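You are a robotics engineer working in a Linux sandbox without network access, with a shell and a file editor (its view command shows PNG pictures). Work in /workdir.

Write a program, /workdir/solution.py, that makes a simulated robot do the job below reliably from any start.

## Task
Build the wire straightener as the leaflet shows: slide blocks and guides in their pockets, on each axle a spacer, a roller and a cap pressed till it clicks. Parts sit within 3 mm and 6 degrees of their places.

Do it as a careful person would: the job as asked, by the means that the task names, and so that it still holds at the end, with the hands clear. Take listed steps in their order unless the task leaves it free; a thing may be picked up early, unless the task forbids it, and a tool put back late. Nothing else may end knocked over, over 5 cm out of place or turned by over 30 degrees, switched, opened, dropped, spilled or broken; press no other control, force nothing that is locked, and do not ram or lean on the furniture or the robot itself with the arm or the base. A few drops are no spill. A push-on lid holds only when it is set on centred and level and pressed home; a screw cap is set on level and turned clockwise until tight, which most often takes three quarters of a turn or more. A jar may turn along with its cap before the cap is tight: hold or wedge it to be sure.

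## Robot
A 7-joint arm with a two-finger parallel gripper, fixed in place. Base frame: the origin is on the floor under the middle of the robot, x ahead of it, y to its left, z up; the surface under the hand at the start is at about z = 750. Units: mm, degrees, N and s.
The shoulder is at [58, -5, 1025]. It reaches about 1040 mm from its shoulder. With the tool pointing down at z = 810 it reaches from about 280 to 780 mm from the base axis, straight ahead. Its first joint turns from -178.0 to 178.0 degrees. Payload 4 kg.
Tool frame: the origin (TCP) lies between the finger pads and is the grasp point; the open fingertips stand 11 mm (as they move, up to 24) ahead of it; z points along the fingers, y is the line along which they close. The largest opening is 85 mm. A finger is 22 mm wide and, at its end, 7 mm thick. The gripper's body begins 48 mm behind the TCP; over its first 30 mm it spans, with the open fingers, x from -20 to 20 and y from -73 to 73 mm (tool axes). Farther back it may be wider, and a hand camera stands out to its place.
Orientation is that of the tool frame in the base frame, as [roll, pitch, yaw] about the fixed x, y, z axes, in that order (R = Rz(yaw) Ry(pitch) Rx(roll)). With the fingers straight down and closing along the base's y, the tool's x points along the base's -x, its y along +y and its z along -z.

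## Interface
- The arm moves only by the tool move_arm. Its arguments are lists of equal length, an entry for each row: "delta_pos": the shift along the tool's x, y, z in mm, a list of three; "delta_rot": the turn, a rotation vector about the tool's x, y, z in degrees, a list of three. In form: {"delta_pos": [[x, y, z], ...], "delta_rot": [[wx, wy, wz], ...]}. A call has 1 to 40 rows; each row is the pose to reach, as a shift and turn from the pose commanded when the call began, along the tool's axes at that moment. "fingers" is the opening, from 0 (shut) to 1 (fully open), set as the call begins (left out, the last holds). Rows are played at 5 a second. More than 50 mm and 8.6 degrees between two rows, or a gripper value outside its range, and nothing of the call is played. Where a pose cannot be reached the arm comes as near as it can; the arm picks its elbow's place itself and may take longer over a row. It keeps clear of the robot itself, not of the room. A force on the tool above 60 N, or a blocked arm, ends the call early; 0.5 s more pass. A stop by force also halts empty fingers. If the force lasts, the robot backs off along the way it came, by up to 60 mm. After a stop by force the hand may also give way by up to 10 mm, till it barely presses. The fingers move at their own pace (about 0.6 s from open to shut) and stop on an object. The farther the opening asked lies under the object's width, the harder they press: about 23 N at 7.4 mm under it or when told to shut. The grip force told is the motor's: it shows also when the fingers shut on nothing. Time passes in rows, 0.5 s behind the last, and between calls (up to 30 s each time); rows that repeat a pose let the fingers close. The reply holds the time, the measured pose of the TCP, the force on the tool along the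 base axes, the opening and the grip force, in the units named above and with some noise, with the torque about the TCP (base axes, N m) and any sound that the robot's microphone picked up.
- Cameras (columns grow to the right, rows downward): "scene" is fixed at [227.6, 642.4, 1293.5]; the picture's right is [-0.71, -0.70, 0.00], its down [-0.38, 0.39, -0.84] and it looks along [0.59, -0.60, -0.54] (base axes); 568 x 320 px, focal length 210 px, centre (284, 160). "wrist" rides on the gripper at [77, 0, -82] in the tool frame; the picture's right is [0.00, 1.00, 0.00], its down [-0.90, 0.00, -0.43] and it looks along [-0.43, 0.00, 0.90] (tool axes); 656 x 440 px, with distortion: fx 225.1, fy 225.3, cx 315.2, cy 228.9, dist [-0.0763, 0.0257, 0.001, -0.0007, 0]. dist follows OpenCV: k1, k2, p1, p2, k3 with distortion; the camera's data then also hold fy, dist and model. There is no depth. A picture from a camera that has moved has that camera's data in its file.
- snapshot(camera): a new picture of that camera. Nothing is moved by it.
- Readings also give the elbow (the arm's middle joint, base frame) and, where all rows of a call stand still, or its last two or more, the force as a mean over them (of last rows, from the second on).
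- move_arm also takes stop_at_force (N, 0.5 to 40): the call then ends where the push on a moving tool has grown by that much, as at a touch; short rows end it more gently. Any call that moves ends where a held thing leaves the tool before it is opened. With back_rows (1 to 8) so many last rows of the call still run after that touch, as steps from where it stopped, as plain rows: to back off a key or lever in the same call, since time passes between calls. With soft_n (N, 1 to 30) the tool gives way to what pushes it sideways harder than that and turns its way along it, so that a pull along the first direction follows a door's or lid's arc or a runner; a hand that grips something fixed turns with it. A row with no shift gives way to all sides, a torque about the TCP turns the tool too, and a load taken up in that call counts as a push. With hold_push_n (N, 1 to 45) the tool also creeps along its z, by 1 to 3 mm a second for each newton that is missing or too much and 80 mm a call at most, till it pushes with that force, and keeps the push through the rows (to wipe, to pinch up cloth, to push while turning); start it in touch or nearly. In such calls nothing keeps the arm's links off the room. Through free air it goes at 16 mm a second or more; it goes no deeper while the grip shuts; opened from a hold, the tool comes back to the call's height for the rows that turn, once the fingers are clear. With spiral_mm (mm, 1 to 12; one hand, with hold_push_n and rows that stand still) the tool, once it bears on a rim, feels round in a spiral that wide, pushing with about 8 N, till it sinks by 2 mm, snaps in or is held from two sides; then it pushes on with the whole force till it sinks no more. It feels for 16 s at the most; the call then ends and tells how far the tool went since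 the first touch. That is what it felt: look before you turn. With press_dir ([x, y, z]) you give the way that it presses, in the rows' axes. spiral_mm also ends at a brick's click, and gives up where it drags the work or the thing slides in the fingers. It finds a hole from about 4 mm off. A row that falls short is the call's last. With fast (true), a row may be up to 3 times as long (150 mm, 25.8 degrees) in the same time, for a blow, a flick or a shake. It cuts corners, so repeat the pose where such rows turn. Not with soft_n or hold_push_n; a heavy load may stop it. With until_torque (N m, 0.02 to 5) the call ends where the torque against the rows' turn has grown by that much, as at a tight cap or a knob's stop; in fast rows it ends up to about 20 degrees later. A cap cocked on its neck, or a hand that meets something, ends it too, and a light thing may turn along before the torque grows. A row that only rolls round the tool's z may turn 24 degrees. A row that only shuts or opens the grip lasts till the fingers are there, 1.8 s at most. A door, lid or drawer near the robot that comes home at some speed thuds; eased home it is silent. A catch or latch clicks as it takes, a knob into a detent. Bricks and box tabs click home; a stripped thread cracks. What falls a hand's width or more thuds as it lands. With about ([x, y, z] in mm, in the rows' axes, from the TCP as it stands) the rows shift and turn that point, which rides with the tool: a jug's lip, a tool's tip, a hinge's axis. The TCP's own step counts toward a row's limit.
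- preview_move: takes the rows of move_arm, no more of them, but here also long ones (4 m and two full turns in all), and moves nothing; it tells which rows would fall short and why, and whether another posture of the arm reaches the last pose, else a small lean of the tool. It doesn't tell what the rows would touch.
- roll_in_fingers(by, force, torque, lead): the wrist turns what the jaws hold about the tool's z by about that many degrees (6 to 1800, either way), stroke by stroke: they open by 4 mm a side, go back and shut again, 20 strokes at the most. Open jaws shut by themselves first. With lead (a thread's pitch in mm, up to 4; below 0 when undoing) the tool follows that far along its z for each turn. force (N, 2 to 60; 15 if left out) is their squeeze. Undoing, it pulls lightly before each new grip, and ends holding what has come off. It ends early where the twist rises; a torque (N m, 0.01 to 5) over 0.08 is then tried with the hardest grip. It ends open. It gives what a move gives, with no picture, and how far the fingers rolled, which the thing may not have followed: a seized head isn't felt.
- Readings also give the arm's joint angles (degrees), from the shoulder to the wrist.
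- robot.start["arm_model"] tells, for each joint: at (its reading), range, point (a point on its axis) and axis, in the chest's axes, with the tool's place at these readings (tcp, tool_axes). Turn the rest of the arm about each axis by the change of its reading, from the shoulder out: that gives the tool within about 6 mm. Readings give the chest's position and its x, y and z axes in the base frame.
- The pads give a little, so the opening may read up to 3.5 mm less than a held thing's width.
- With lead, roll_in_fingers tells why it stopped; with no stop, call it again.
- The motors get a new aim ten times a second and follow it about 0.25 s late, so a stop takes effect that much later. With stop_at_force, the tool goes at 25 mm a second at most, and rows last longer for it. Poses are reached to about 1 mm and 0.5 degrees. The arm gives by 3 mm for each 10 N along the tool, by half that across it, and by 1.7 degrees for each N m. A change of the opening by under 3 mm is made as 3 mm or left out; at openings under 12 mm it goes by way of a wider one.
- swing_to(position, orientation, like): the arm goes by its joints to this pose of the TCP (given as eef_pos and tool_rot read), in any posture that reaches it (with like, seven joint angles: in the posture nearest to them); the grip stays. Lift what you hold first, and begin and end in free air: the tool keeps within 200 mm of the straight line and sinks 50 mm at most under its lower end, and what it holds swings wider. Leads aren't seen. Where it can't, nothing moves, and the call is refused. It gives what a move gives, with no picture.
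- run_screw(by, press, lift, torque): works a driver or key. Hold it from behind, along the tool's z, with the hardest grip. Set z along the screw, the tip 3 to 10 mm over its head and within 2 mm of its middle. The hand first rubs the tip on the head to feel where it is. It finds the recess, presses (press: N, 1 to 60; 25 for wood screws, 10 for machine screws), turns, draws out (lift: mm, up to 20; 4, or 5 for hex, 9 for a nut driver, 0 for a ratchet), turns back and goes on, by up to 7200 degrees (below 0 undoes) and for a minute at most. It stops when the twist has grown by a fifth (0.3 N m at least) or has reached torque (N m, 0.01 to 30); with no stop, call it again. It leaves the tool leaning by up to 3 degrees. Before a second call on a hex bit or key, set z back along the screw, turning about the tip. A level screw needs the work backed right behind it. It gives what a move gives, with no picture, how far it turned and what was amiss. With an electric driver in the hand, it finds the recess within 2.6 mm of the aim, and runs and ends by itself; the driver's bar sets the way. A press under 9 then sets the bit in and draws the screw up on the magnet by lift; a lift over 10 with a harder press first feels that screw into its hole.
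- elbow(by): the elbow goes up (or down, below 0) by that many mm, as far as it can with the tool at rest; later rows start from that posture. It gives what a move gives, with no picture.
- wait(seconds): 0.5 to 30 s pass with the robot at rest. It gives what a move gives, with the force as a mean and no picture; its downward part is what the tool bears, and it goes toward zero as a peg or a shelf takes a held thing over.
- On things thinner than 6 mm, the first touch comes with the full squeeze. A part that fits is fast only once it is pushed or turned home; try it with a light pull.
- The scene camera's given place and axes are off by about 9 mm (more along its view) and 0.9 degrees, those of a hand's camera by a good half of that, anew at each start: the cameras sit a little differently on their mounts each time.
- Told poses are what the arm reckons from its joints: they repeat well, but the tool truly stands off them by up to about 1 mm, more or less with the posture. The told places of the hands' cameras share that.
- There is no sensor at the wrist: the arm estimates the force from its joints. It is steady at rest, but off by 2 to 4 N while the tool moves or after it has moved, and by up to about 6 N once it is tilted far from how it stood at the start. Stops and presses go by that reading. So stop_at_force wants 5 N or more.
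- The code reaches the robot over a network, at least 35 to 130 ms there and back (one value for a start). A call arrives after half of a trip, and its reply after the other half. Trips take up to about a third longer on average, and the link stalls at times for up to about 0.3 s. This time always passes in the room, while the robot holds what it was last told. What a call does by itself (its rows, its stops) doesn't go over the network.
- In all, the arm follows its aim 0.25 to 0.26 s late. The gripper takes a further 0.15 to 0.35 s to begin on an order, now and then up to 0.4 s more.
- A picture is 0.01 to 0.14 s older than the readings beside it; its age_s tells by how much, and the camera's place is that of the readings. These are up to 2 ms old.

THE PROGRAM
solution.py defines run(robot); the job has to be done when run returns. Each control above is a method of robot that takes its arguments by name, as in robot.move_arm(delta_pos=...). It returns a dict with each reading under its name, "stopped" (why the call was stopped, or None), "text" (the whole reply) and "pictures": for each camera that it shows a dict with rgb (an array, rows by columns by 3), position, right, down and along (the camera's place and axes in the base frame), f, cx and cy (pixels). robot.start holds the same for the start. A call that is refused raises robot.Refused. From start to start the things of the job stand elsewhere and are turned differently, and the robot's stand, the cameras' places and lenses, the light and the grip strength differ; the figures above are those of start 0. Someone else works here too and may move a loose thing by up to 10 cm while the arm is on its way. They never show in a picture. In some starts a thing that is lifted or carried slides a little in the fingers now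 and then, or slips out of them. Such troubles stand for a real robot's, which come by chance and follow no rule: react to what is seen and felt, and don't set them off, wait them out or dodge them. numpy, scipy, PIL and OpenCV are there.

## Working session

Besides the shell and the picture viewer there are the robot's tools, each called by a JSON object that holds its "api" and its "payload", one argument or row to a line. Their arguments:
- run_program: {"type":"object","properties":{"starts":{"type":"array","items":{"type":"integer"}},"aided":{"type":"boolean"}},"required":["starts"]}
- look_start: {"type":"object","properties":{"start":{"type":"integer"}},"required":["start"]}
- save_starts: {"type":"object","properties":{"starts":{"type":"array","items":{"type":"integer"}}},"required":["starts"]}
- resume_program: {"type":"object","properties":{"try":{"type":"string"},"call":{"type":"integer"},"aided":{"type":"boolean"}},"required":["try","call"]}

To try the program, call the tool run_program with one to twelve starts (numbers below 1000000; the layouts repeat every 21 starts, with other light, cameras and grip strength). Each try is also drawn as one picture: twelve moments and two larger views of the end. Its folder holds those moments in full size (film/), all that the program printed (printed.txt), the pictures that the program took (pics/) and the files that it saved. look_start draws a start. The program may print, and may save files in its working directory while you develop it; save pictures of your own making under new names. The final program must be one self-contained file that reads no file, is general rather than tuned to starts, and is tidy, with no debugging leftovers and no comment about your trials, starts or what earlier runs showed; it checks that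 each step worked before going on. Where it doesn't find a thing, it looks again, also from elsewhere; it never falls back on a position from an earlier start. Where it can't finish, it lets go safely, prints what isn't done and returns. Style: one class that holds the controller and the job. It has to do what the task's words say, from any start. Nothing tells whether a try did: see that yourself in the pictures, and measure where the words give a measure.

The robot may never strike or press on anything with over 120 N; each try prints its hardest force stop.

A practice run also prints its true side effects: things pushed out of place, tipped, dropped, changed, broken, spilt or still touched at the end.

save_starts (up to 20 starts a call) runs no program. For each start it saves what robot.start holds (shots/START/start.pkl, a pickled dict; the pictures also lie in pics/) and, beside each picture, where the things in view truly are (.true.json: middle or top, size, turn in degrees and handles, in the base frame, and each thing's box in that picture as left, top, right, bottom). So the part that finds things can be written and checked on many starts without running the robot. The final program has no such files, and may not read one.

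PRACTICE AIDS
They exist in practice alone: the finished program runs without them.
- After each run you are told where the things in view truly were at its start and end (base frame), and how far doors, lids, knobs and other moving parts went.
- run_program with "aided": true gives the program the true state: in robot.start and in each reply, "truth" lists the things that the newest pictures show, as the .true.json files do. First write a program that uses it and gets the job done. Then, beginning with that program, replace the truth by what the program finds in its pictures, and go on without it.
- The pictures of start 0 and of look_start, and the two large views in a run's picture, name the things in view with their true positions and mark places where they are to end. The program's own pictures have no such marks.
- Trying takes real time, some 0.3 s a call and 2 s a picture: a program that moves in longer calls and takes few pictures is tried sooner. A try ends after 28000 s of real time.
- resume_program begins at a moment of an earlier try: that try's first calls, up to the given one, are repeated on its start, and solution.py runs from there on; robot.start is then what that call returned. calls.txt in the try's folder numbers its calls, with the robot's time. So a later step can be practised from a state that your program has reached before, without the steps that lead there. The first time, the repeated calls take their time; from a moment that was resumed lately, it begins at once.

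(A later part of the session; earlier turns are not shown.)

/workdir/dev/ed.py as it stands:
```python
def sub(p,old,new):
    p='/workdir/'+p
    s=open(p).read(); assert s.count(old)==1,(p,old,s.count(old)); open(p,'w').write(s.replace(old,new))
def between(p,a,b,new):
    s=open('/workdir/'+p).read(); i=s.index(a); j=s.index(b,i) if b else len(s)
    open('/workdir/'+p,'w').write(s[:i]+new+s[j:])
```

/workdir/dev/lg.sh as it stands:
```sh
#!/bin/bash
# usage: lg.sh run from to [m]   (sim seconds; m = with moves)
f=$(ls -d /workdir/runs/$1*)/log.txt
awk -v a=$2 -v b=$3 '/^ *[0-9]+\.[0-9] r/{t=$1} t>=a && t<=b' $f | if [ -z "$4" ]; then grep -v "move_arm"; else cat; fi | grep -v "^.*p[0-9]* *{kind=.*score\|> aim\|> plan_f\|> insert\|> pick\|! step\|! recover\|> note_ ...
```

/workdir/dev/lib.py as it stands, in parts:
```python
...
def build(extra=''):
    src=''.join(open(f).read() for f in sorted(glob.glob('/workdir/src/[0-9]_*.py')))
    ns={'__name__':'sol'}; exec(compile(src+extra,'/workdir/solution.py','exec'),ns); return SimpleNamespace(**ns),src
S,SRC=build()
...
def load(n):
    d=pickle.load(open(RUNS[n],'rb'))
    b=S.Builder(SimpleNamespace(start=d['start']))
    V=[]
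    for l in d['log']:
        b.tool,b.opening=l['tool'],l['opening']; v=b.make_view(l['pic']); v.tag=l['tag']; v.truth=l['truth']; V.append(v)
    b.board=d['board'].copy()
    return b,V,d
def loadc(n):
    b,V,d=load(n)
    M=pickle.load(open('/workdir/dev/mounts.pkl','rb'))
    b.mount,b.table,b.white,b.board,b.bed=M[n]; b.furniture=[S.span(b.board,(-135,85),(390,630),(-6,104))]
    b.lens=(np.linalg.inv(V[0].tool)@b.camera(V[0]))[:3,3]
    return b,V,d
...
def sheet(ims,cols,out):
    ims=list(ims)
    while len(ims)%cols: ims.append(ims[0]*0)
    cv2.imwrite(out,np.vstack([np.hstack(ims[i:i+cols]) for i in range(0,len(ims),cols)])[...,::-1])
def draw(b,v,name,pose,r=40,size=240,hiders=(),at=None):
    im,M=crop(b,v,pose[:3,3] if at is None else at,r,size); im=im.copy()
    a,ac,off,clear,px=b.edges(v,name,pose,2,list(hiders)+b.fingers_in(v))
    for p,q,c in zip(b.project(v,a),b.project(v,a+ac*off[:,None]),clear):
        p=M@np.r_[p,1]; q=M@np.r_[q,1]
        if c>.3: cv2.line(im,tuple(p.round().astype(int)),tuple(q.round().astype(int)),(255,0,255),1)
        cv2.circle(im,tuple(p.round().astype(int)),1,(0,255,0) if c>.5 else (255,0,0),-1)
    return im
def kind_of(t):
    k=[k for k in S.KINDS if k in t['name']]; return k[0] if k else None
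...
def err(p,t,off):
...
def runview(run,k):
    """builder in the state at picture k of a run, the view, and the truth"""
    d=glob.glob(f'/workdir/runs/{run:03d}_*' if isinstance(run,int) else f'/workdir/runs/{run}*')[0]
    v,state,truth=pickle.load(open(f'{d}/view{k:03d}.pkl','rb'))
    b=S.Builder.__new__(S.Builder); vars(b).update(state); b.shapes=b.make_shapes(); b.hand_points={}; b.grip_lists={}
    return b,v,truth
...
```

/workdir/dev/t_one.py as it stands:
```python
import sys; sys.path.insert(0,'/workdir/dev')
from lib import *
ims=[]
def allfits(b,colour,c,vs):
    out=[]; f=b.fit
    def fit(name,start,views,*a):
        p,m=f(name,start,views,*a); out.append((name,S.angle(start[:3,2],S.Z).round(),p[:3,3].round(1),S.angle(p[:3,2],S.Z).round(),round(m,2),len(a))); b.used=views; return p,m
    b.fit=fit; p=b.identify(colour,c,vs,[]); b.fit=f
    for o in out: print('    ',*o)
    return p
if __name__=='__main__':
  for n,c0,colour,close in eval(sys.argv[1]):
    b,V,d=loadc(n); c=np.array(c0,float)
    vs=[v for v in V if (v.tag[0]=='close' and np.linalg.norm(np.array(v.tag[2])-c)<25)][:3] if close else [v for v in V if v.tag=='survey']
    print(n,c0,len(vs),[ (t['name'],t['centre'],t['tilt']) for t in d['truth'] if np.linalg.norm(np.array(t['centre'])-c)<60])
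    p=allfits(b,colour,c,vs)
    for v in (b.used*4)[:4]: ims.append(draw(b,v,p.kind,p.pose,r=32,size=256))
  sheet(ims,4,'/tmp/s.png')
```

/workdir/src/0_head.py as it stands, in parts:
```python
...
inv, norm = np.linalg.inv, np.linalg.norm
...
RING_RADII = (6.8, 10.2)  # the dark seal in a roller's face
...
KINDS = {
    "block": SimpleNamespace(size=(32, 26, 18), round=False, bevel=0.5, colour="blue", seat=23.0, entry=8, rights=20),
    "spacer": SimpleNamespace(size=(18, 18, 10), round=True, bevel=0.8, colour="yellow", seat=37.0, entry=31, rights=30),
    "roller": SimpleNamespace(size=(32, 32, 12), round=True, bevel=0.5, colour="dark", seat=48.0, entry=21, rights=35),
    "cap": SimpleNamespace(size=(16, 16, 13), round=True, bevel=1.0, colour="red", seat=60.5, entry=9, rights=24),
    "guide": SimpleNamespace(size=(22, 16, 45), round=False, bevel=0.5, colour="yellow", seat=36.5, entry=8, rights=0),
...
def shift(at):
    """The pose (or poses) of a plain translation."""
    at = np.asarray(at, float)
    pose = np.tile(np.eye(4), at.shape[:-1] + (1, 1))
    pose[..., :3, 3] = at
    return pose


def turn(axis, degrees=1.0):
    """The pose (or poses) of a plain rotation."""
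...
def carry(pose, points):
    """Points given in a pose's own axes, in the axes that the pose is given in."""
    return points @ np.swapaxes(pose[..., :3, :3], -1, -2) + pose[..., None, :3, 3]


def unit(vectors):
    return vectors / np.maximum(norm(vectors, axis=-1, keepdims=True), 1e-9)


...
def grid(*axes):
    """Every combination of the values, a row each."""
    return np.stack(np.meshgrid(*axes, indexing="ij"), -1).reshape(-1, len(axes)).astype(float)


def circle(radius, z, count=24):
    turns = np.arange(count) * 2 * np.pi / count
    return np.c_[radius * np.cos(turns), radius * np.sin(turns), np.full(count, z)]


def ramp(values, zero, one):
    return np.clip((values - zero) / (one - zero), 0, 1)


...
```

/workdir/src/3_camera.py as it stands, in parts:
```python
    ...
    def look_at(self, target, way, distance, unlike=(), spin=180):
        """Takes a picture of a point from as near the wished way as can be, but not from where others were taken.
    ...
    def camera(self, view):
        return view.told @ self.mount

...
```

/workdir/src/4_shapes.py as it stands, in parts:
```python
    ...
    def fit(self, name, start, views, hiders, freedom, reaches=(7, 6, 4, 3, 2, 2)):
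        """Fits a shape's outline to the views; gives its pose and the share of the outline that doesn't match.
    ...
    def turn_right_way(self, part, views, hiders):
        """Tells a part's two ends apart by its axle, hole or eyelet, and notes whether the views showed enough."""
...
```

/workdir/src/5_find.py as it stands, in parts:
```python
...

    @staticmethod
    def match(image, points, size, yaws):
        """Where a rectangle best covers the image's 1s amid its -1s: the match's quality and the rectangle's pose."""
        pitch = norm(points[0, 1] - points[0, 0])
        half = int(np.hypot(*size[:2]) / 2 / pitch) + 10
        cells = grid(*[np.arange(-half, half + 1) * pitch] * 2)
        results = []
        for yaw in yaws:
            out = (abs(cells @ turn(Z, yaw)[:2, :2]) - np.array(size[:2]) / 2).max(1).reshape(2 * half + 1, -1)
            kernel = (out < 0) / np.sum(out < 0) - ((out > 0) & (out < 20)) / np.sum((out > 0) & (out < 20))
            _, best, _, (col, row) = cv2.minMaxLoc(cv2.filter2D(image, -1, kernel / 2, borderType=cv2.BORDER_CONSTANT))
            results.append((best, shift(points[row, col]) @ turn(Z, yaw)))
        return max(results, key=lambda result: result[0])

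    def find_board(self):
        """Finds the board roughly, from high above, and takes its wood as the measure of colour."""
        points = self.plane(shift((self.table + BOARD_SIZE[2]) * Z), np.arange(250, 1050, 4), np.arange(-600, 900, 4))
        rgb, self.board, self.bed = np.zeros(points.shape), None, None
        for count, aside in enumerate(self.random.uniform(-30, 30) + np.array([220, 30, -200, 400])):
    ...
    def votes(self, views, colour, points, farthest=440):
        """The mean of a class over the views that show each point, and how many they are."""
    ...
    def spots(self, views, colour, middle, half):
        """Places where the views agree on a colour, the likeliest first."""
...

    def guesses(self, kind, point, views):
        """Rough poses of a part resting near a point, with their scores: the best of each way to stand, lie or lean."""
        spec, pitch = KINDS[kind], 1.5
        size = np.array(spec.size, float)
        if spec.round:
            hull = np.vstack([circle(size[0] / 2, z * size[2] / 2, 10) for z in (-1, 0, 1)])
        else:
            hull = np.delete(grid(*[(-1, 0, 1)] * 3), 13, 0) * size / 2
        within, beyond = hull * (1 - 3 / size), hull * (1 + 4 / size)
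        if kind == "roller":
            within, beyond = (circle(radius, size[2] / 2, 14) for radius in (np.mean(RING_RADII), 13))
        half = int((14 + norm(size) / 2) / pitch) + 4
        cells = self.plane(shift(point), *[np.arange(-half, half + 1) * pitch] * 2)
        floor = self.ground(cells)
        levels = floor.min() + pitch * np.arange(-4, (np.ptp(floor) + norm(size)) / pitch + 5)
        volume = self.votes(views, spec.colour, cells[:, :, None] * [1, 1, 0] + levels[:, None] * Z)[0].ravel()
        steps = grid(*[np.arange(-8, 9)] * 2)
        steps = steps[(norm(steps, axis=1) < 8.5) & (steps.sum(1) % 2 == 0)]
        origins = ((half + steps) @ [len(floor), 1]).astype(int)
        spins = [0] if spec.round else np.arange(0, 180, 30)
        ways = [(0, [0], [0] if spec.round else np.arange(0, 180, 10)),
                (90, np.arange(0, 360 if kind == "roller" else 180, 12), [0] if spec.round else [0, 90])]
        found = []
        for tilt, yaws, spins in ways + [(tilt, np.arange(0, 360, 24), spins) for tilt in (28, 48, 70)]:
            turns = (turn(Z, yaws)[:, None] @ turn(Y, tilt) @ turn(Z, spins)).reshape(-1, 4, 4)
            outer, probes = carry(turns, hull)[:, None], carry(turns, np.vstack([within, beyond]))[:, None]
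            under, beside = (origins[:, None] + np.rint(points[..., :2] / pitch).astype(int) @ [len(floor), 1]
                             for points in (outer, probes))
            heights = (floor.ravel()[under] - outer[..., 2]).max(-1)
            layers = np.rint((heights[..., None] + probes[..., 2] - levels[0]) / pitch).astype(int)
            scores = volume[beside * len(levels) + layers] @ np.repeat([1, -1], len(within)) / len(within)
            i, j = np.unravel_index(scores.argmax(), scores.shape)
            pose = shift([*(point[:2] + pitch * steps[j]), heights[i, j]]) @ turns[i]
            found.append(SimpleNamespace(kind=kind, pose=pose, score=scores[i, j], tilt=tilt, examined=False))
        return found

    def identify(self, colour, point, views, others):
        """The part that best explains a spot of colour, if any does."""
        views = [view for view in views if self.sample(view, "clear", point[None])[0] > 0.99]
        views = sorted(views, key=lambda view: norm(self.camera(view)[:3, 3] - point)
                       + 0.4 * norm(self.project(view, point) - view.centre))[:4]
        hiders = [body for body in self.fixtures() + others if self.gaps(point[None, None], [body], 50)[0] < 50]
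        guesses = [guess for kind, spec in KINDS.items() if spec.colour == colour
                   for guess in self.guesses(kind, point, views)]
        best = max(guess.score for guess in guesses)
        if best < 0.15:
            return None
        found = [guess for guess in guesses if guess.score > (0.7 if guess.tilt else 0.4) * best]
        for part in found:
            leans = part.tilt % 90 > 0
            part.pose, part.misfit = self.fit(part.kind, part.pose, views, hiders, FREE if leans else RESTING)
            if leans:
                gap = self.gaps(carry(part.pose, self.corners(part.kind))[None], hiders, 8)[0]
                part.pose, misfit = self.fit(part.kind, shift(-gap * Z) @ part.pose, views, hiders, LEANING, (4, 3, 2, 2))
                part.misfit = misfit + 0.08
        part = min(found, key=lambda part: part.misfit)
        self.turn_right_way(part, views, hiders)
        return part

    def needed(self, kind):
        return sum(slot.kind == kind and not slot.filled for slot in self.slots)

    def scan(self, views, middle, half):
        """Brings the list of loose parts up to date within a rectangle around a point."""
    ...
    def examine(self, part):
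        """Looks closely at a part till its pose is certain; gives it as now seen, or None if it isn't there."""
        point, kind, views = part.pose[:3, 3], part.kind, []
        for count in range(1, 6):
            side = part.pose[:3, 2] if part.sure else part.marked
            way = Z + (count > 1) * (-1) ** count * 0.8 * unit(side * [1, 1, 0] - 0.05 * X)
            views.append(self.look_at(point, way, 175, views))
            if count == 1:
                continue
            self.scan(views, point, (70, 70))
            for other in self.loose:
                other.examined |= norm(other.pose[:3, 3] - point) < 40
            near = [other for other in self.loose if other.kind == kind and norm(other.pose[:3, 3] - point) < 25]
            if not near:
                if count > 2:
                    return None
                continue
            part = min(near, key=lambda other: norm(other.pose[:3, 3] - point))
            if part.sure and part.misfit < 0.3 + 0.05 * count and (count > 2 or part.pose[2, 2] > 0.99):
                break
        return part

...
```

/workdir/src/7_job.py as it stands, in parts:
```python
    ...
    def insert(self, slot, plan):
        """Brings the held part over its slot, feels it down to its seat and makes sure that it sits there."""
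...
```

View /tmp/s.png

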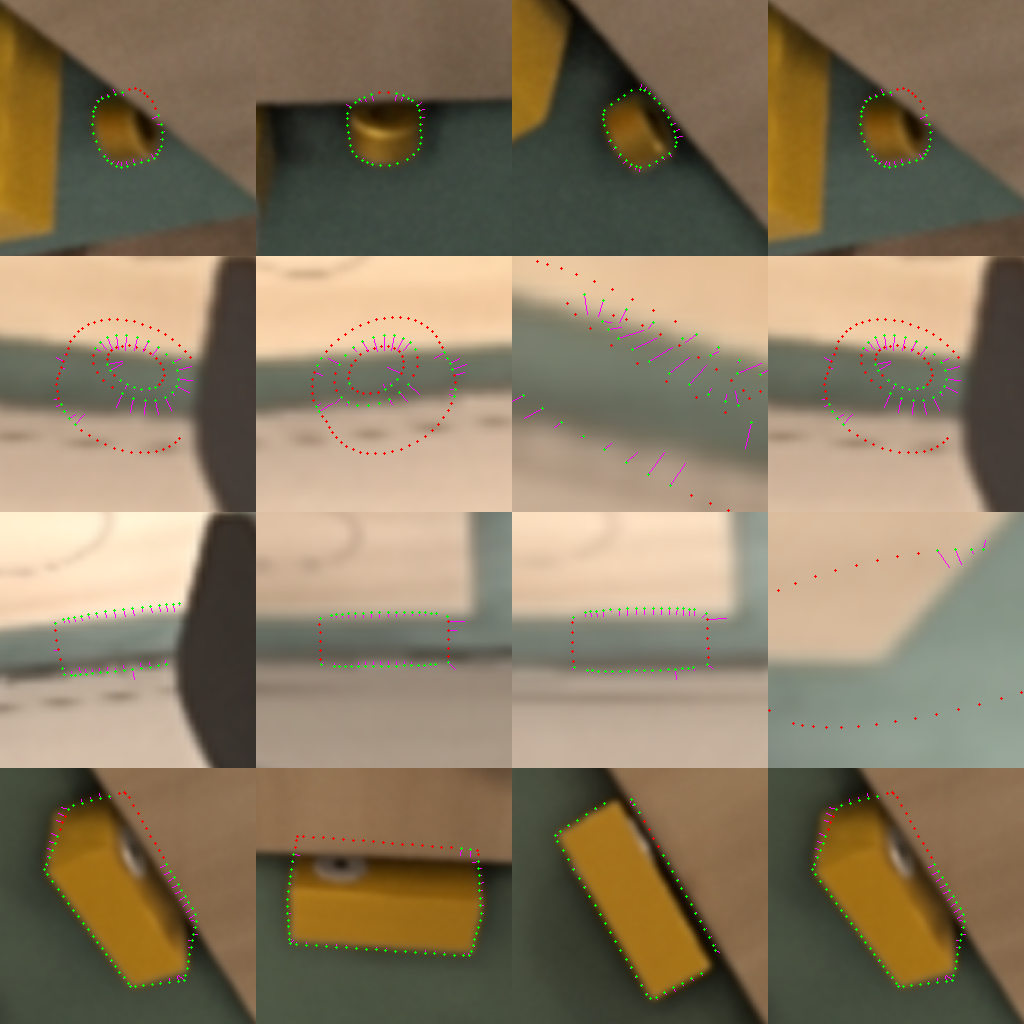

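```bash
cd /workdir; export OMP_NUM_THREADS=1 OPENBLAS_NUM_THREADS=1; python - <<'EOF'
import sys; sys.path.insert(0,'dev')
from ed import *
between('src/5_find.py','''    def guesses(self''','''        half = int((14''','''    @staticmethod
    def probes(kind):
        """Points on a part's hull; points that should show its colour and points that shouldn't; and their weights."""
        size = np.array(KINDS[kind].size, float)
        if KINDS[kind].round:
            hull = np.vstack([circle(size[0] / 2, z * size[2] / 2, 10) for z in (-1, 0, 1)])
        else:
            hull = np.delete(grid(*[(-1, 0, 1)] * 3), 13, 0) * size / 2
        within, beyond = hull * (1 - 3 / size), hull * (1 + 4 / size)
        if kind == "roller":
            within, beyond = (circle(radius, size[2] / 2, 14) for radius in (np.mean(RING_RADII), 13))
        return hull, np.vstack([within, beyond]), np.repeat([1, -1], len(within)) / len(within)

    def guesses(self, kind, point, views):
        """Rough poses of a part resting near a point, with their scores: the best of each way to stand, lie or lean."""
        spec, pitch = KINDS[kind], 1.5
        size, (hull, probes, weights) = spec.size, self.probes(kind)
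''')
sub('src/5_find.py','''            outer, probes = carry(turns, hull)[:, None], carry(turns, np.vstack([within, beyond]))[:, None]''','''            outer, probed = carry(turns, hull)[:, None], carry(turns, probes)[:, None]''')
sub('src/5_find.py','''for points in (outer, probes))''','''for points in (outer, probed))''')
sub('src/5_find.py','''heights[..., None] + probes[..., 2]''','''heights[..., None] + probed[..., 2]''')
sub('src/5_find.py',''' @ np.repeat([1, -1], len(within)) / len(within)
            i, j''',''' @ weights
            i, j''')
sub('src/5_find.py','''                part.misfit = misfit + 0.08
''','''                part.misfit = misfit + 0.08
            _, probes, weights = self.probes(part.kind)
            part.score = self.votes(views, colour, carry(part.pose, probes))[0] @ weights
        self.last = found
''')
sub('src/5_find.py','(0.7 if guess.tilt else 0.4) * best','(0.6 if guess.tilt else 0.4) * best')
EOF
cat > dev/t_hyp.py <<'EOF'
import sys; sys.path.insert(0,'/workdir/dev')
from lib import *
R=[]
for n in [int(a) for a in sys.argv[1:]]:
    b,V,d=loadc(n)
    sv=[v for v in V if v.tag=='survey']
    B=[t for t in d['truth'] if 'kit board' in t['name']][0]['centre']; off=b.board[:3,3]-B+[0,0,3]
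    T=[t for t in d['truth'] if kind_of(t)]
    idf=b.identify; mode=['survey']
    def ident(colour,point,views,others):
        b.last=[]; p=idf(colour,point,views,others); rows=[]
        for r in b.last:
            dist,i=min((np.linalg.norm(err(r,t,off)[0]),i) for i,t in enumerate(T) if kind_of(t)==r.kind); e=err(r,T[i],off)
            rows.append((r.kind,r.tilt,r.misfit,r.score,dist,abs(e[1]),abs(e[2]),T[i]['tilt'],r.pose))
        R.append((n,mode[0],point,rows)); return p
    b.identify=ident
    b.scan(sv,b.board[:3,3]+[-50,-30,0],(250,480))
    groups={}; mode[0]='close'
    for v in V:
        if v.tag[0]=='close': groups.setdefault(v.tag,[]).append(v)
    for tag,vs in groups.items(): b.scan(vs[:3],np.array(tag[2]),(50,50))
pickle.dump(R,open(f'/tmp/hyp{sys.argv[1]}.pkl','wb'))
EOF
(python dev/t_hyp.py 1 2 3 5 6 7 8 &) ; python dev/t_hyp.py 10 11 12 13 14 15 17; sleep 20
cat > /tmp/an.py <<'EOF'
import pickle,numpy as np
np.set_printoptions(suppress=True,precision=2,linewidth=200)
R=pickle.load(open('/tmp/hyp1.pkl','rb'))+pickle.load(open('/tmp/hyp10.pkl','rb'))
ok=lambda r:r[4]<6 and r[5]<15 and r[6]<15
for k in (0,0.2,0.4,0.6,1.0):
    bad=[(n,m,p.round().tolist()) for n,m,p,rows in R if rows and any(map(ok,rows)) and not ok(min(rows,key=lambda r:r[2]-k*r[3]))]
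    print(k,bad)
for kind in ('block','spacer','roller','cap','guide'):
    g=np.array([min(filter(ok,rows),key=lambda r:r[2])[2:4] for n,m,p,rows in R if any(map(ok,rows)) and next(filter(ok,rows))[0]==kind])
    print(kind,len(g),np.percentile(g,[0,5,50,95,100],axis=0).T.tolist().__repr__()[:0],np.percentile(g,[0,5,50,95,100],axis=0).T.round(2).tolist())
for n,m,p,rows in R:
    if rows and not any(map(ok,rows)):
        r=min(rows,key=lambda r:r[2])
        if r[2]<.75: print(n,m,p.round(),r[0],np.array(r[1:8]))
EOF
python /tmp/an.py
```

```text
0 [(2, 'close', [602.0, -162.0, 757.0]), (7, 'close', [730.0, -262.0, 757.0]), (7, 'close', [731.0, -260.0, 757.0]), (7, 'close', [696.0, -282.0, 757.0])]
0.2 [(7, 'close', [730.0, -262.0, 757.0]), (7, 'close', [731.0, -260.0, 757.0]), (7, 'close', [696.0, -282.0, 757.0])]
0.4 [(7, 'close', [730.0, -262.0, 757.0]), (7, 'close', [731.0, -260.0, 757.0])]
0.6 [(7, 'close', [730.0, -262.0, 757.0]), (7, 'close', [731.0, -260.0, 757.0])]
1.0 [(7, 'close', [730.0, -262.0, 757.0]), (7, 'close', [731.0, -260.0, 757.0])]
block 36  [[0.11, 0.13, 0.22, 0.36, 0.38], [0.4, 0.4, 0.5, 0.61, 0.69]]
spacer 85  [[0.06, 0.08, 0.15, 0.24, 0.48], [0.44, 0.47, 0.63, 0.75, 0.79]]
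roller 91  [[0.13, 0.17, 0.24, 0.44, 0.52], [0.16, 0.41, 0.91, 1.0, 1.0]]
cap 91  [[0.02, 0.04, 0.06, 0.13, 0.26], [0.43, 0.55, 0.64, 0.71, 0.76]]
guide 37  [[0.06, 0.07, 0.13, 0.26, 0.45], [0.35, 0.38, 0.44, 0.57, 0.63]]
3 close [862. -40. 762.] roller [ 90.     0.75   0.26 321.39  89.97   0.     0.  ]
5 survey [723. 393. 774.] roller [  0.     0.46   0.02 114.06   0.01   0.     0.  ]
6 survey [851. 476. 773.] roller [ 70.     0.74   0.04 135.52  27.37   0.     0.  ]
6 survey [884. 586. 761.] roller [ 70.     0.65  -0.02 202.45  58.95   0.    25.  ]
7 survey [ 700. -275.  757.] guide [ 0.    0.39  0.32  1.82  0.07 76.62  0.  ]
7 survey [ 730. -262.  757.] spacer [28.    0.4   0.43  1.79 73.45  0.   90.  ]
7 survey [ 710. -307.  757.] spacer [70.    0.62  0.1  44.8  37.19  0.   90.  ]
8 survey [833.  35. 761.] roller [ 90.     0.72  -0.06 353.26  90.     0.     0.  ]
11 survey [826. 310. 760.] roller [  0.     0.74   0.17 163.98   0.02   0.     0.  ]
11 survey [826. 390. 760.] roller [ 70.     0.41   0.01 152.62  35.86   0.     0.  ]
12 survey [ 755. -221.  757.] spacer [ 28.     0.17   0.16 101.63  38.69   0.     0.  ]
12 survey [808. 199. 774.] roller [ 28.     0.75  -0.02 178.11  34.56   0.     0.  ]
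13 survey [719. -53. 756.] guide [90.    0.68  0.33 18.96 89.99 77.03  0.  ]
13 survey [802. 572. 773.] roller [ 70.     0.59  -0.02 129.48  21.98   0.     0.  ]
13 survey [809. 310. 773.] roller [ 48.     0.71   0.04 187.48  15.44   0.     0.  ]
17 survey [741. 589. 761.] roller [ 90.     0.73  -0.02 112.07  90.     0.     0.  ]
```

```bash
cd /workdir; export OMP_NUM_THREADS=1 OPENBLAS_NUM_THREADS=1; cat >> /tmp/an.py <<'EOF'
print()
def ang(a,b): return np.degrees(np.arccos(np.clip(abs(a@b),0,1)))
M=[]
for n,m,p,rows in R:
    if not rows: continue
    rk=lambda r:r[2]-.4*r[3]
    best=min(rows,key=rk)
    riv=[rk(r)-rk(best) for r in rows if r[0]!=best[0] or ang(r[8][:3,2],best[8][:3,2])>20]
    mg=min(riv,default=1)
    if best[3]>.12 and best[2]<.68 and (mg<.12 or not ok(best)): print(n,m,p.round(),best[0],ok(best),np.array(best[1:8]),round(mg,2))
EOF
python /tmp/an.py | sed -n '/^$/,$p'
```

```text
1 survey [ 628. -109.  756.] spacer True [90.    0.26  0.44  0.41  0.01  0.   90.  ] 0.12
6 survey [501. 271. 756.] cap True [90.    0.26  0.65  0.55  0.03  0.   90.  ] 0.1
7 survey [ 700. -275.  757.] guide False [ 0.    0.39  0.32  1.82  0.07 76.62  0.  ] 0.28
7 survey [ 730. -262.  757.] spacer False [28.    0.4   0.43  1.79 73.45  0.   90.  ] 0.01
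7 close [ 730. -262.  757.] spacer False [28.    0.25  0.53  1.58 70.54  0.   90.  ] 0.02
7 close [ 731. -260.  757.] spacer False [28.    0.29  0.51  2.82 78.7   0.   90.  ] 0.04
7 close [ 696. -282.  757.] guide True [0.   0.17 0.4  1.58 0.15 0.11 0.  ] 0.01
12 survey [ 755. -221.  757.] spacer False [ 28.     0.17   0.16 101.63  38.69   0.     0.  ] 0.59
```

```bash
cd /workdir; export OMP_NUM_THREADS=1 OPENBLAS_NUM_THREADS=1; python - <<'EOF'
import sys; sys.path.insert(0,'dev')
from ed import *
between('src/5_find.py','''            _, probes, weights = self.probes(part.kind)''','''    def needed(''','''            _, probes, weights = self.probes(part.kind)
            score = self.votes(views, colour, carry(part.pose, probes))[0] @ weights
            part.misfit += 0.5 * ramp(score, 0.2, 0.05)
            part.score = 0.4 * score - part.misfit
        part = max(found, key=lambda part: part.score)
        self.turn_right_way(part, views, hiders)
        part.sure &= all(other.score < part.score - 0.1 for other in found
                         if other.kind != part.kind or abs(other.pose[:3, 2] @ part.pose[:3, 2]) < 0.94)
        return part

''')
sub('src/5_find.py','''view.centre))[:4]''','''view.centre))[:5 if len(views) == 5 else 4]''')
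sub('src/5_find.py','''[:5 if len(views) == 5 else 4]''','''[:4]''')
between('src/5_find.py','''            side = part.pose[:3, 2] if part.sure''','''            if count == 1:''','''            side = turn(Z, (0, 0, 180, 90, 270)[count - 1])[:3, :3] @ unit(part.marked * [1, 1, 0] - 0.05 * X)
            views.append(self.look_at(point, Z + 0.8 * (count > 1) * side, 175, views))
''')
EOF
dev/lg.sh 011_start15 0 2000 | grep -n "p7[89] \|p8[0-4] " | cut -c1-220
```

```text
169:679.6 #439 p79 > step [{kind=cap at=[-14. -33.] tries=2}]
170:679.6 #439 p79 > examine [{kind=cap pose=<[555.6 156.7 769.9] z[-97 -24 0] yaw104> score=0.64 tilt=90 misfit=0.25 sure=False}]
171:692.2 #445 p82 < examine {kind=cap pose=<[555.1 156.6 768.5] z[ 0 0 100] yaw90> score=0.68 tilt=0 misfit=0.38 sure=True}
172:692.2 #445 p82 < plan_fitting {start=<[555.1 156.6 768.5] z[ 0 0 100] yaw-100> goal=<[720.2 97.6 821.4] z[ 1 0 100] yaw-80> tool=<[ 1.8 0. 21. ] z[ -9 0 -100] yaw90> width=16.00 extras=[14, 
173:698.2 #448 p83 fit cap n1 d[-0.4 -0.1 -0. ] r[0. 0. 0.] m0.44
174:711.0 #456 p84 fit cap n1 d[ 1.9 0.4 -1.2] r[-0. -0. 0.] m0.46
175:711.0 #456 p84 fit cap n1 d[ 4.2 0.8 -3.3] r[-1.4 7.7 0. ] m0.40
176:711.0 #456 p84 fit cap n1 d[ 2.2 0.5 -1.3] r[ 0.4 -2.2 0. ] m0.41
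177:711.0 #456 p84 fit cap n1 d[-0.3 0.4 0.6] r[ 1. -5.8 0. ] m0.34
178:711.0 #456 p84 fit cap n1 d[ 1.4 0.3 -1.9] r[-2.9 16.4 0. ] m0.39
179:711.0 #456 p84 fit cap n1 d[-1. -0.2 -0.1] r[-1.1 6.1 -0. ] m0.41
180:711.0 #456 p84 fit cap n1 d[-3.1 -0.5 1.8] r[ 0. -0.1 0. ] m0.39
181:711.0 #456 p84 fit cap n1 d[-1.4 -0.2 -0.2] r[-3.1 17.6 0. ] m0.44
182:711.0 #456 p84 fit cap n1 d[-3.9 -0.5 1.6] r[-2.2 12.7 0. ] m0.37
183:711.0 #456 p84 fit cap n1 d[0. 0. 0.] r[0. 0. 0.] m1.00
184:711.0 #456 p84 fit bed n1 d[0.6 0.2 0.3] r[ 0. -0.1 0. ] m0.33
185:711.0 #456 p84 < aim <[720.7 97.7 821.6] z[ 1 0 100] yaw-80>
```

```bash
cd /workdir; export OMP_NUM_THREADS=1 OPENBLAS_NUM_THREADS=1; cat > /tmp/t.py <<'EOF'
import sys; sys.path.insert(0,'/workdir/dev')
from lib import *
from t_one import allfits
vs=[]
for k in (80,81,82):
    b,v,truth=runview('011_start15',k); v.maps={}; vs.append(v)
print([(t['name'],t['centre'],t['tilt']) for t in truth if 'cap' in t['name']])
c=np.array([555.6,156.7,768])
print(b.spots(vs,'red',c,(70,70)))
p=allfits(b,'red',c,vs); print(p)
sheet([draw(b,v,'cap',p.pose,r=25,size=256) for v in vs],3,'/tmp/s.png')
EOF
python /tmp/t.py
```

```text
[('red axle cap', [557.0, 156.0, 770.0], 90)]
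[[555.6  156.7  767.16]]
     cap 0.0 [555.  156.7 767.9] 0.0 0.37 2
     cap 90.0 [554.8 156.3 769.2] 90.0 0.48 2
     cap 28.0 [555.1 156.3 769.2] 8.0 0.37 2
     cap 8.0 [555.  156.5 768.7] 3.0 0.35 3
     cap 48.0 [555.3 156.2 770. ] 66.0 0.4 2
     cap 66.0 [555.4 156.2 770.8] 73.0 0.33 3
     cap 70.0 [555.4 156.2 770.2] 73.0 0.33 2
     cap 73.0 [555.5 156.1 770.5] 73.0 0.32 3
namespace(kind='cap', pose=array([[  0.98,   0.19,  -0.  , 554.95],
       [ -0.19,   0.98,  -0.  , 156.66],
       [  0.  ,   0.  ,   1.  , 767.92],
       [  0.  ,   0.  ,   0.  ,   1.  ]]), score=np.float64(-0.09438000842356298), tilt=0, examined=False, misfit=np.float64(0.3712601836340984), sure=np.False_, marked=array([ 0.,  0., -1.]))
```

View /tmp/s.png

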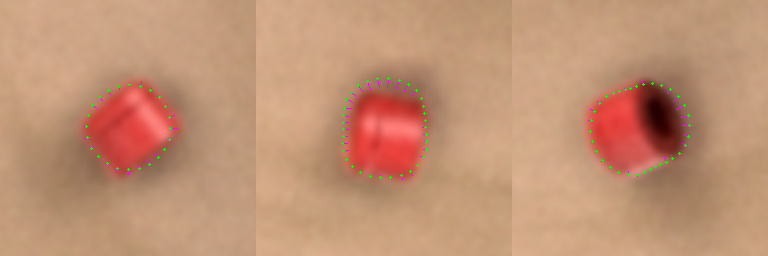

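```bash
cd /workdir; export OMP_NUM_THREADS=1 OPENBLAS_NUM_THREADS=1; cat > /tmp/t.py <<'EOF'
import sys; sys.path.insert(0,'/workdir/dev')
from lib import *
vs=[]
for k in (80,81,82):
    b,v,truth=runview('011_start15',k); v.maps={}; vs.append(v)
c=np.array([555.6,156.7,769.2])
print(b.table,[b.camera(v)[:3,3]-c for v in vs])
for g in b.guesses('cap',c,vs): print(g.tilt,g.pose[:3,3],g.pose[:3,2],g.score)
R=[]
for yaw in range(0,180,15):
    p,m=b.fit('cap',S.shift(c)@S.turn(S.Z,yaw)@S.turn(S.Y,90),vs,[],S.RESTING); print(yaw,p[:3,3],p[:3,2],round(m,2)); R.append((m,p))
p=min(R,key=lambda r:r[0])[1]
sheet([draw(b,v,'cap',p,r=25,size=256) for v in vs],3,'/tmp/s.png')
EOF
python /tmp/t.py
```

```text
749.8089431820287 [array([ -5.28,  -4.53, 175.53]), array([100.83,  34.11, 137.65]), array([  4.85, -91.37, 149.44])]
0 [555.6  156.7  767.66] [0. 0. 1.] 0.6123747207690029
90 [555.6  156.7  769.16] [1. 0. 0.] 0.6774509768156953
28 [555.6  156.7  770.65] [0.43 0.19 0.88] 0.656623096515735
48 [555.6  156.7  771.45] [0.68 0.3  0.67] 0.6442701556409398
70 [555.6 156.7 770.9] [0.86 0.38 0.34] 0.6194335494035235
0 [554.74 156.33 769.27] [ 0.99  0.1  -0.  ] 0.49
15 [555.01 155.98 769.38] [0.97 0.23 0.  ] 0.48
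30 [554.91 156.45 769.29] [ 0.91  0.41 -0.  ] 0.5
45 [554.98 156.44 769.31] [ 0.91  0.41 -0.  ] 0.53
60 [555.04 156.6  769.31] [-0.14  0.99 -0.  ] 0.1
75 [555.03 156.6  769.32] [-0.14  0.99 -0.  ] 0.1
90 [555.06 156.61 769.32] [-0.15  0.99 -0.  ] 0.1
105 [555.07 156.61 769.34] [-0.14  0.99 -0.  ] 0.1
120 [555.02 156.62 769.32] [-0.16  0.99 -0.  ] 0.1
135 [555.06 156.63 769.33] [-0.17  0.99  0.  ] 0.11
150 [555.01 156.63 769.27] [-0.98  0.21 -0.  ] 0.51
165 [555.43 156.31 769.34] [-1.    0.08 -0.  ] 0.5
```

View /tmp/s.png

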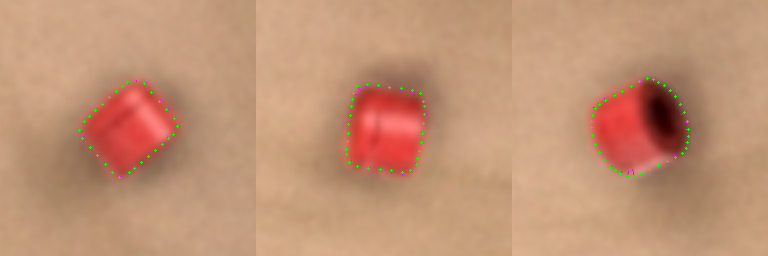

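```bash
cd /workdir; export OMP_NUM_THREADS=1 OPENBLAS_NUM_THREADS=1; python - <<'EOF'
import sys; sys.path.insert(0,'dev')
from ed import *
between('src/5_find.py','''        spins = [0] if spec.round else np.arange(0, 180, 30)''','''            turns = (turn(Z, yaws)''','''        if spec.round:
            ways = [(0, [0], [0])] + [(90, yaws, [0]) for yaws in np.arange(0, 360, 12).reshape(2, 3, 5).swapaxes(0, 1)]
        else:
            ways = [(0, [0], spins) for spins in np.arange(0, 180, 10).reshape(2, -1)]
            ways += [(90, np.arange(0, 180, 12), [spin]) for spin in (0, 90)]
        ways += [(tilt, np.arange(0, 360, 24), [0] if spec.round else np.arange(0, 180, 30)) for tilt in (28, 48, 70)]
        found = []
        for tilt, yaws, spins in ways:
''')
sub('src/5_find.py','''turns = (turn(Z, yaws)[:, None]''','''turns = (turn(Z, np.ravel(yaws))[:, None]''')
EOF
(python dev/t_hyp.py 1 2 3 5 6 7 8 &) ; python dev/t_hyp.py 10 11 12 13 14 15 17; sleep 20
cat > /tmp/an.py <<'EOF'
import pickle,numpy as np
np.set_printoptions(suppress=True,precision=2,linewidth=200)
R=pickle.load(open('/tmp/hyp1.pkl','rb'))+pickle.load(open('/tmp/hyp10.pkl','rb'))
ok=lambda r:r[4]<6 and r[5]<15 and r[6]<15
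def ang(a,b): return np.degrees(np.arccos(np.clip(abs(a@b),0,1)))
print('wrong upright',sorted([(round(float(r[2]),2),r[0],n,m,r[7]) for n,m,p,rows in R for r in rows if r[1]==0 and not ok(r)])[:14])
for n,m,p,rows in R:
    if not rows: continue
    best=max(rows,key=lambda r:r[3])
    riv=[best[3]-r[3] for r in rows if r[0]!=best[0] or ang(r[8][:3,2],best[8][:3,2])>20]
    mg=min(riv,default=1)
    if best[2]<.68 and (mg<.12 or not ok(best)): print(n,m,p.round(),best[0],ok(best),np.array(best[1:8]),round(mg,2))
EOF
python /tmp/an.py
```

```text
wrong upright []
```

```bash
cd /workdir; export OMP_NUM_THREADS=1 OPENBLAS_NUM_THREADS=1; sed -i "s|    ns={'__name__':'sol'}; exec|    src=src.replace('part = max(found','self.last = found; part = max(found')\n    ns={'__name__':'sol'}; exec|" dev/lib.py
(python dev/t_hyp.py 1 2 3 5 6 7 8 &) ; python dev/t_hyp.py 10 11 12 13 14 15 17; sleep 20; python /tmp/an.py
```

```text
wrong upright [(0.2, 'spacer', 7, 'close', 90), (0.3, 'cap', 17, 'close', 90), (0.34, 'spacer', 7, 'close', 90), (0.36, 'cap', 6, 'survey', 90), (0.36, 'spacer', 7, 'close', 90), (0.37, 'block', 10, 'survey', 90), (0.37, 'spacer', 14, 'close', 90), (0.39, 'cap', 17, 'survey', 90), (0.39, 'guide', 7, 'survey', 0), (0.4, 'cap', 6, 'close', 90), (0.48, 'block', 10, 'survey', 90), (0.48, 'spacer', 1, 'close', 90), (0.49, 'spacer', 7, 'survey', 48), (0.51, 'block', 1, 'survey', 0)]
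1 survey [ 628. -109.  756.] spacer True [90.    0.26 -0.08  0.41  0.01  0.   90.  ] 0.12
1 survey [ 775. -132.  756.] cap True [0.   0.08 0.16 1.15 0.   0.   0.  ] 0.11
6 survey [501. 271. 756.] cap True [90.    0.26 -0.    0.55  0.03  0.   90.  ] 0.09
7 survey [ 730. -262.  757.] spacer True [90.    0.28 -0.12  1.    0.    0.   90.  ] 0.04
7 survey [ 710. -307.  757.] spacer False [48.    0.53 -0.42 49.56 16.91  0.   90.  ] 0.09
7 close [ 730. -262.  757.] spacer False [28.    0.25 -0.04  1.58 70.54  0.   90.  ] 0.02
7 close [ 731. -260.  757.] spacer True [90.    0.27 -0.08  1.75  0.    0.   90.  ] 0.0
7 close [ 696. -282.  757.] guide True [ 0.    0.17 -0.01  1.58  0.15  0.11  0.  ] 0.04
12 survey [ 755. -221.  757.] spacer False [ 28.     0.31  -0.25 101.63  38.69   0.     0.  ] 0.25
12 survey [465.  81. 769.] cap True [0.   0.1  0.15 0.33 0.01 0.   0.  ] 0.11
14 survey [ 604. -242.  757.] cap True [0.   0.11 0.16 0.65 0.01 0.   0.  ] 0.11
```

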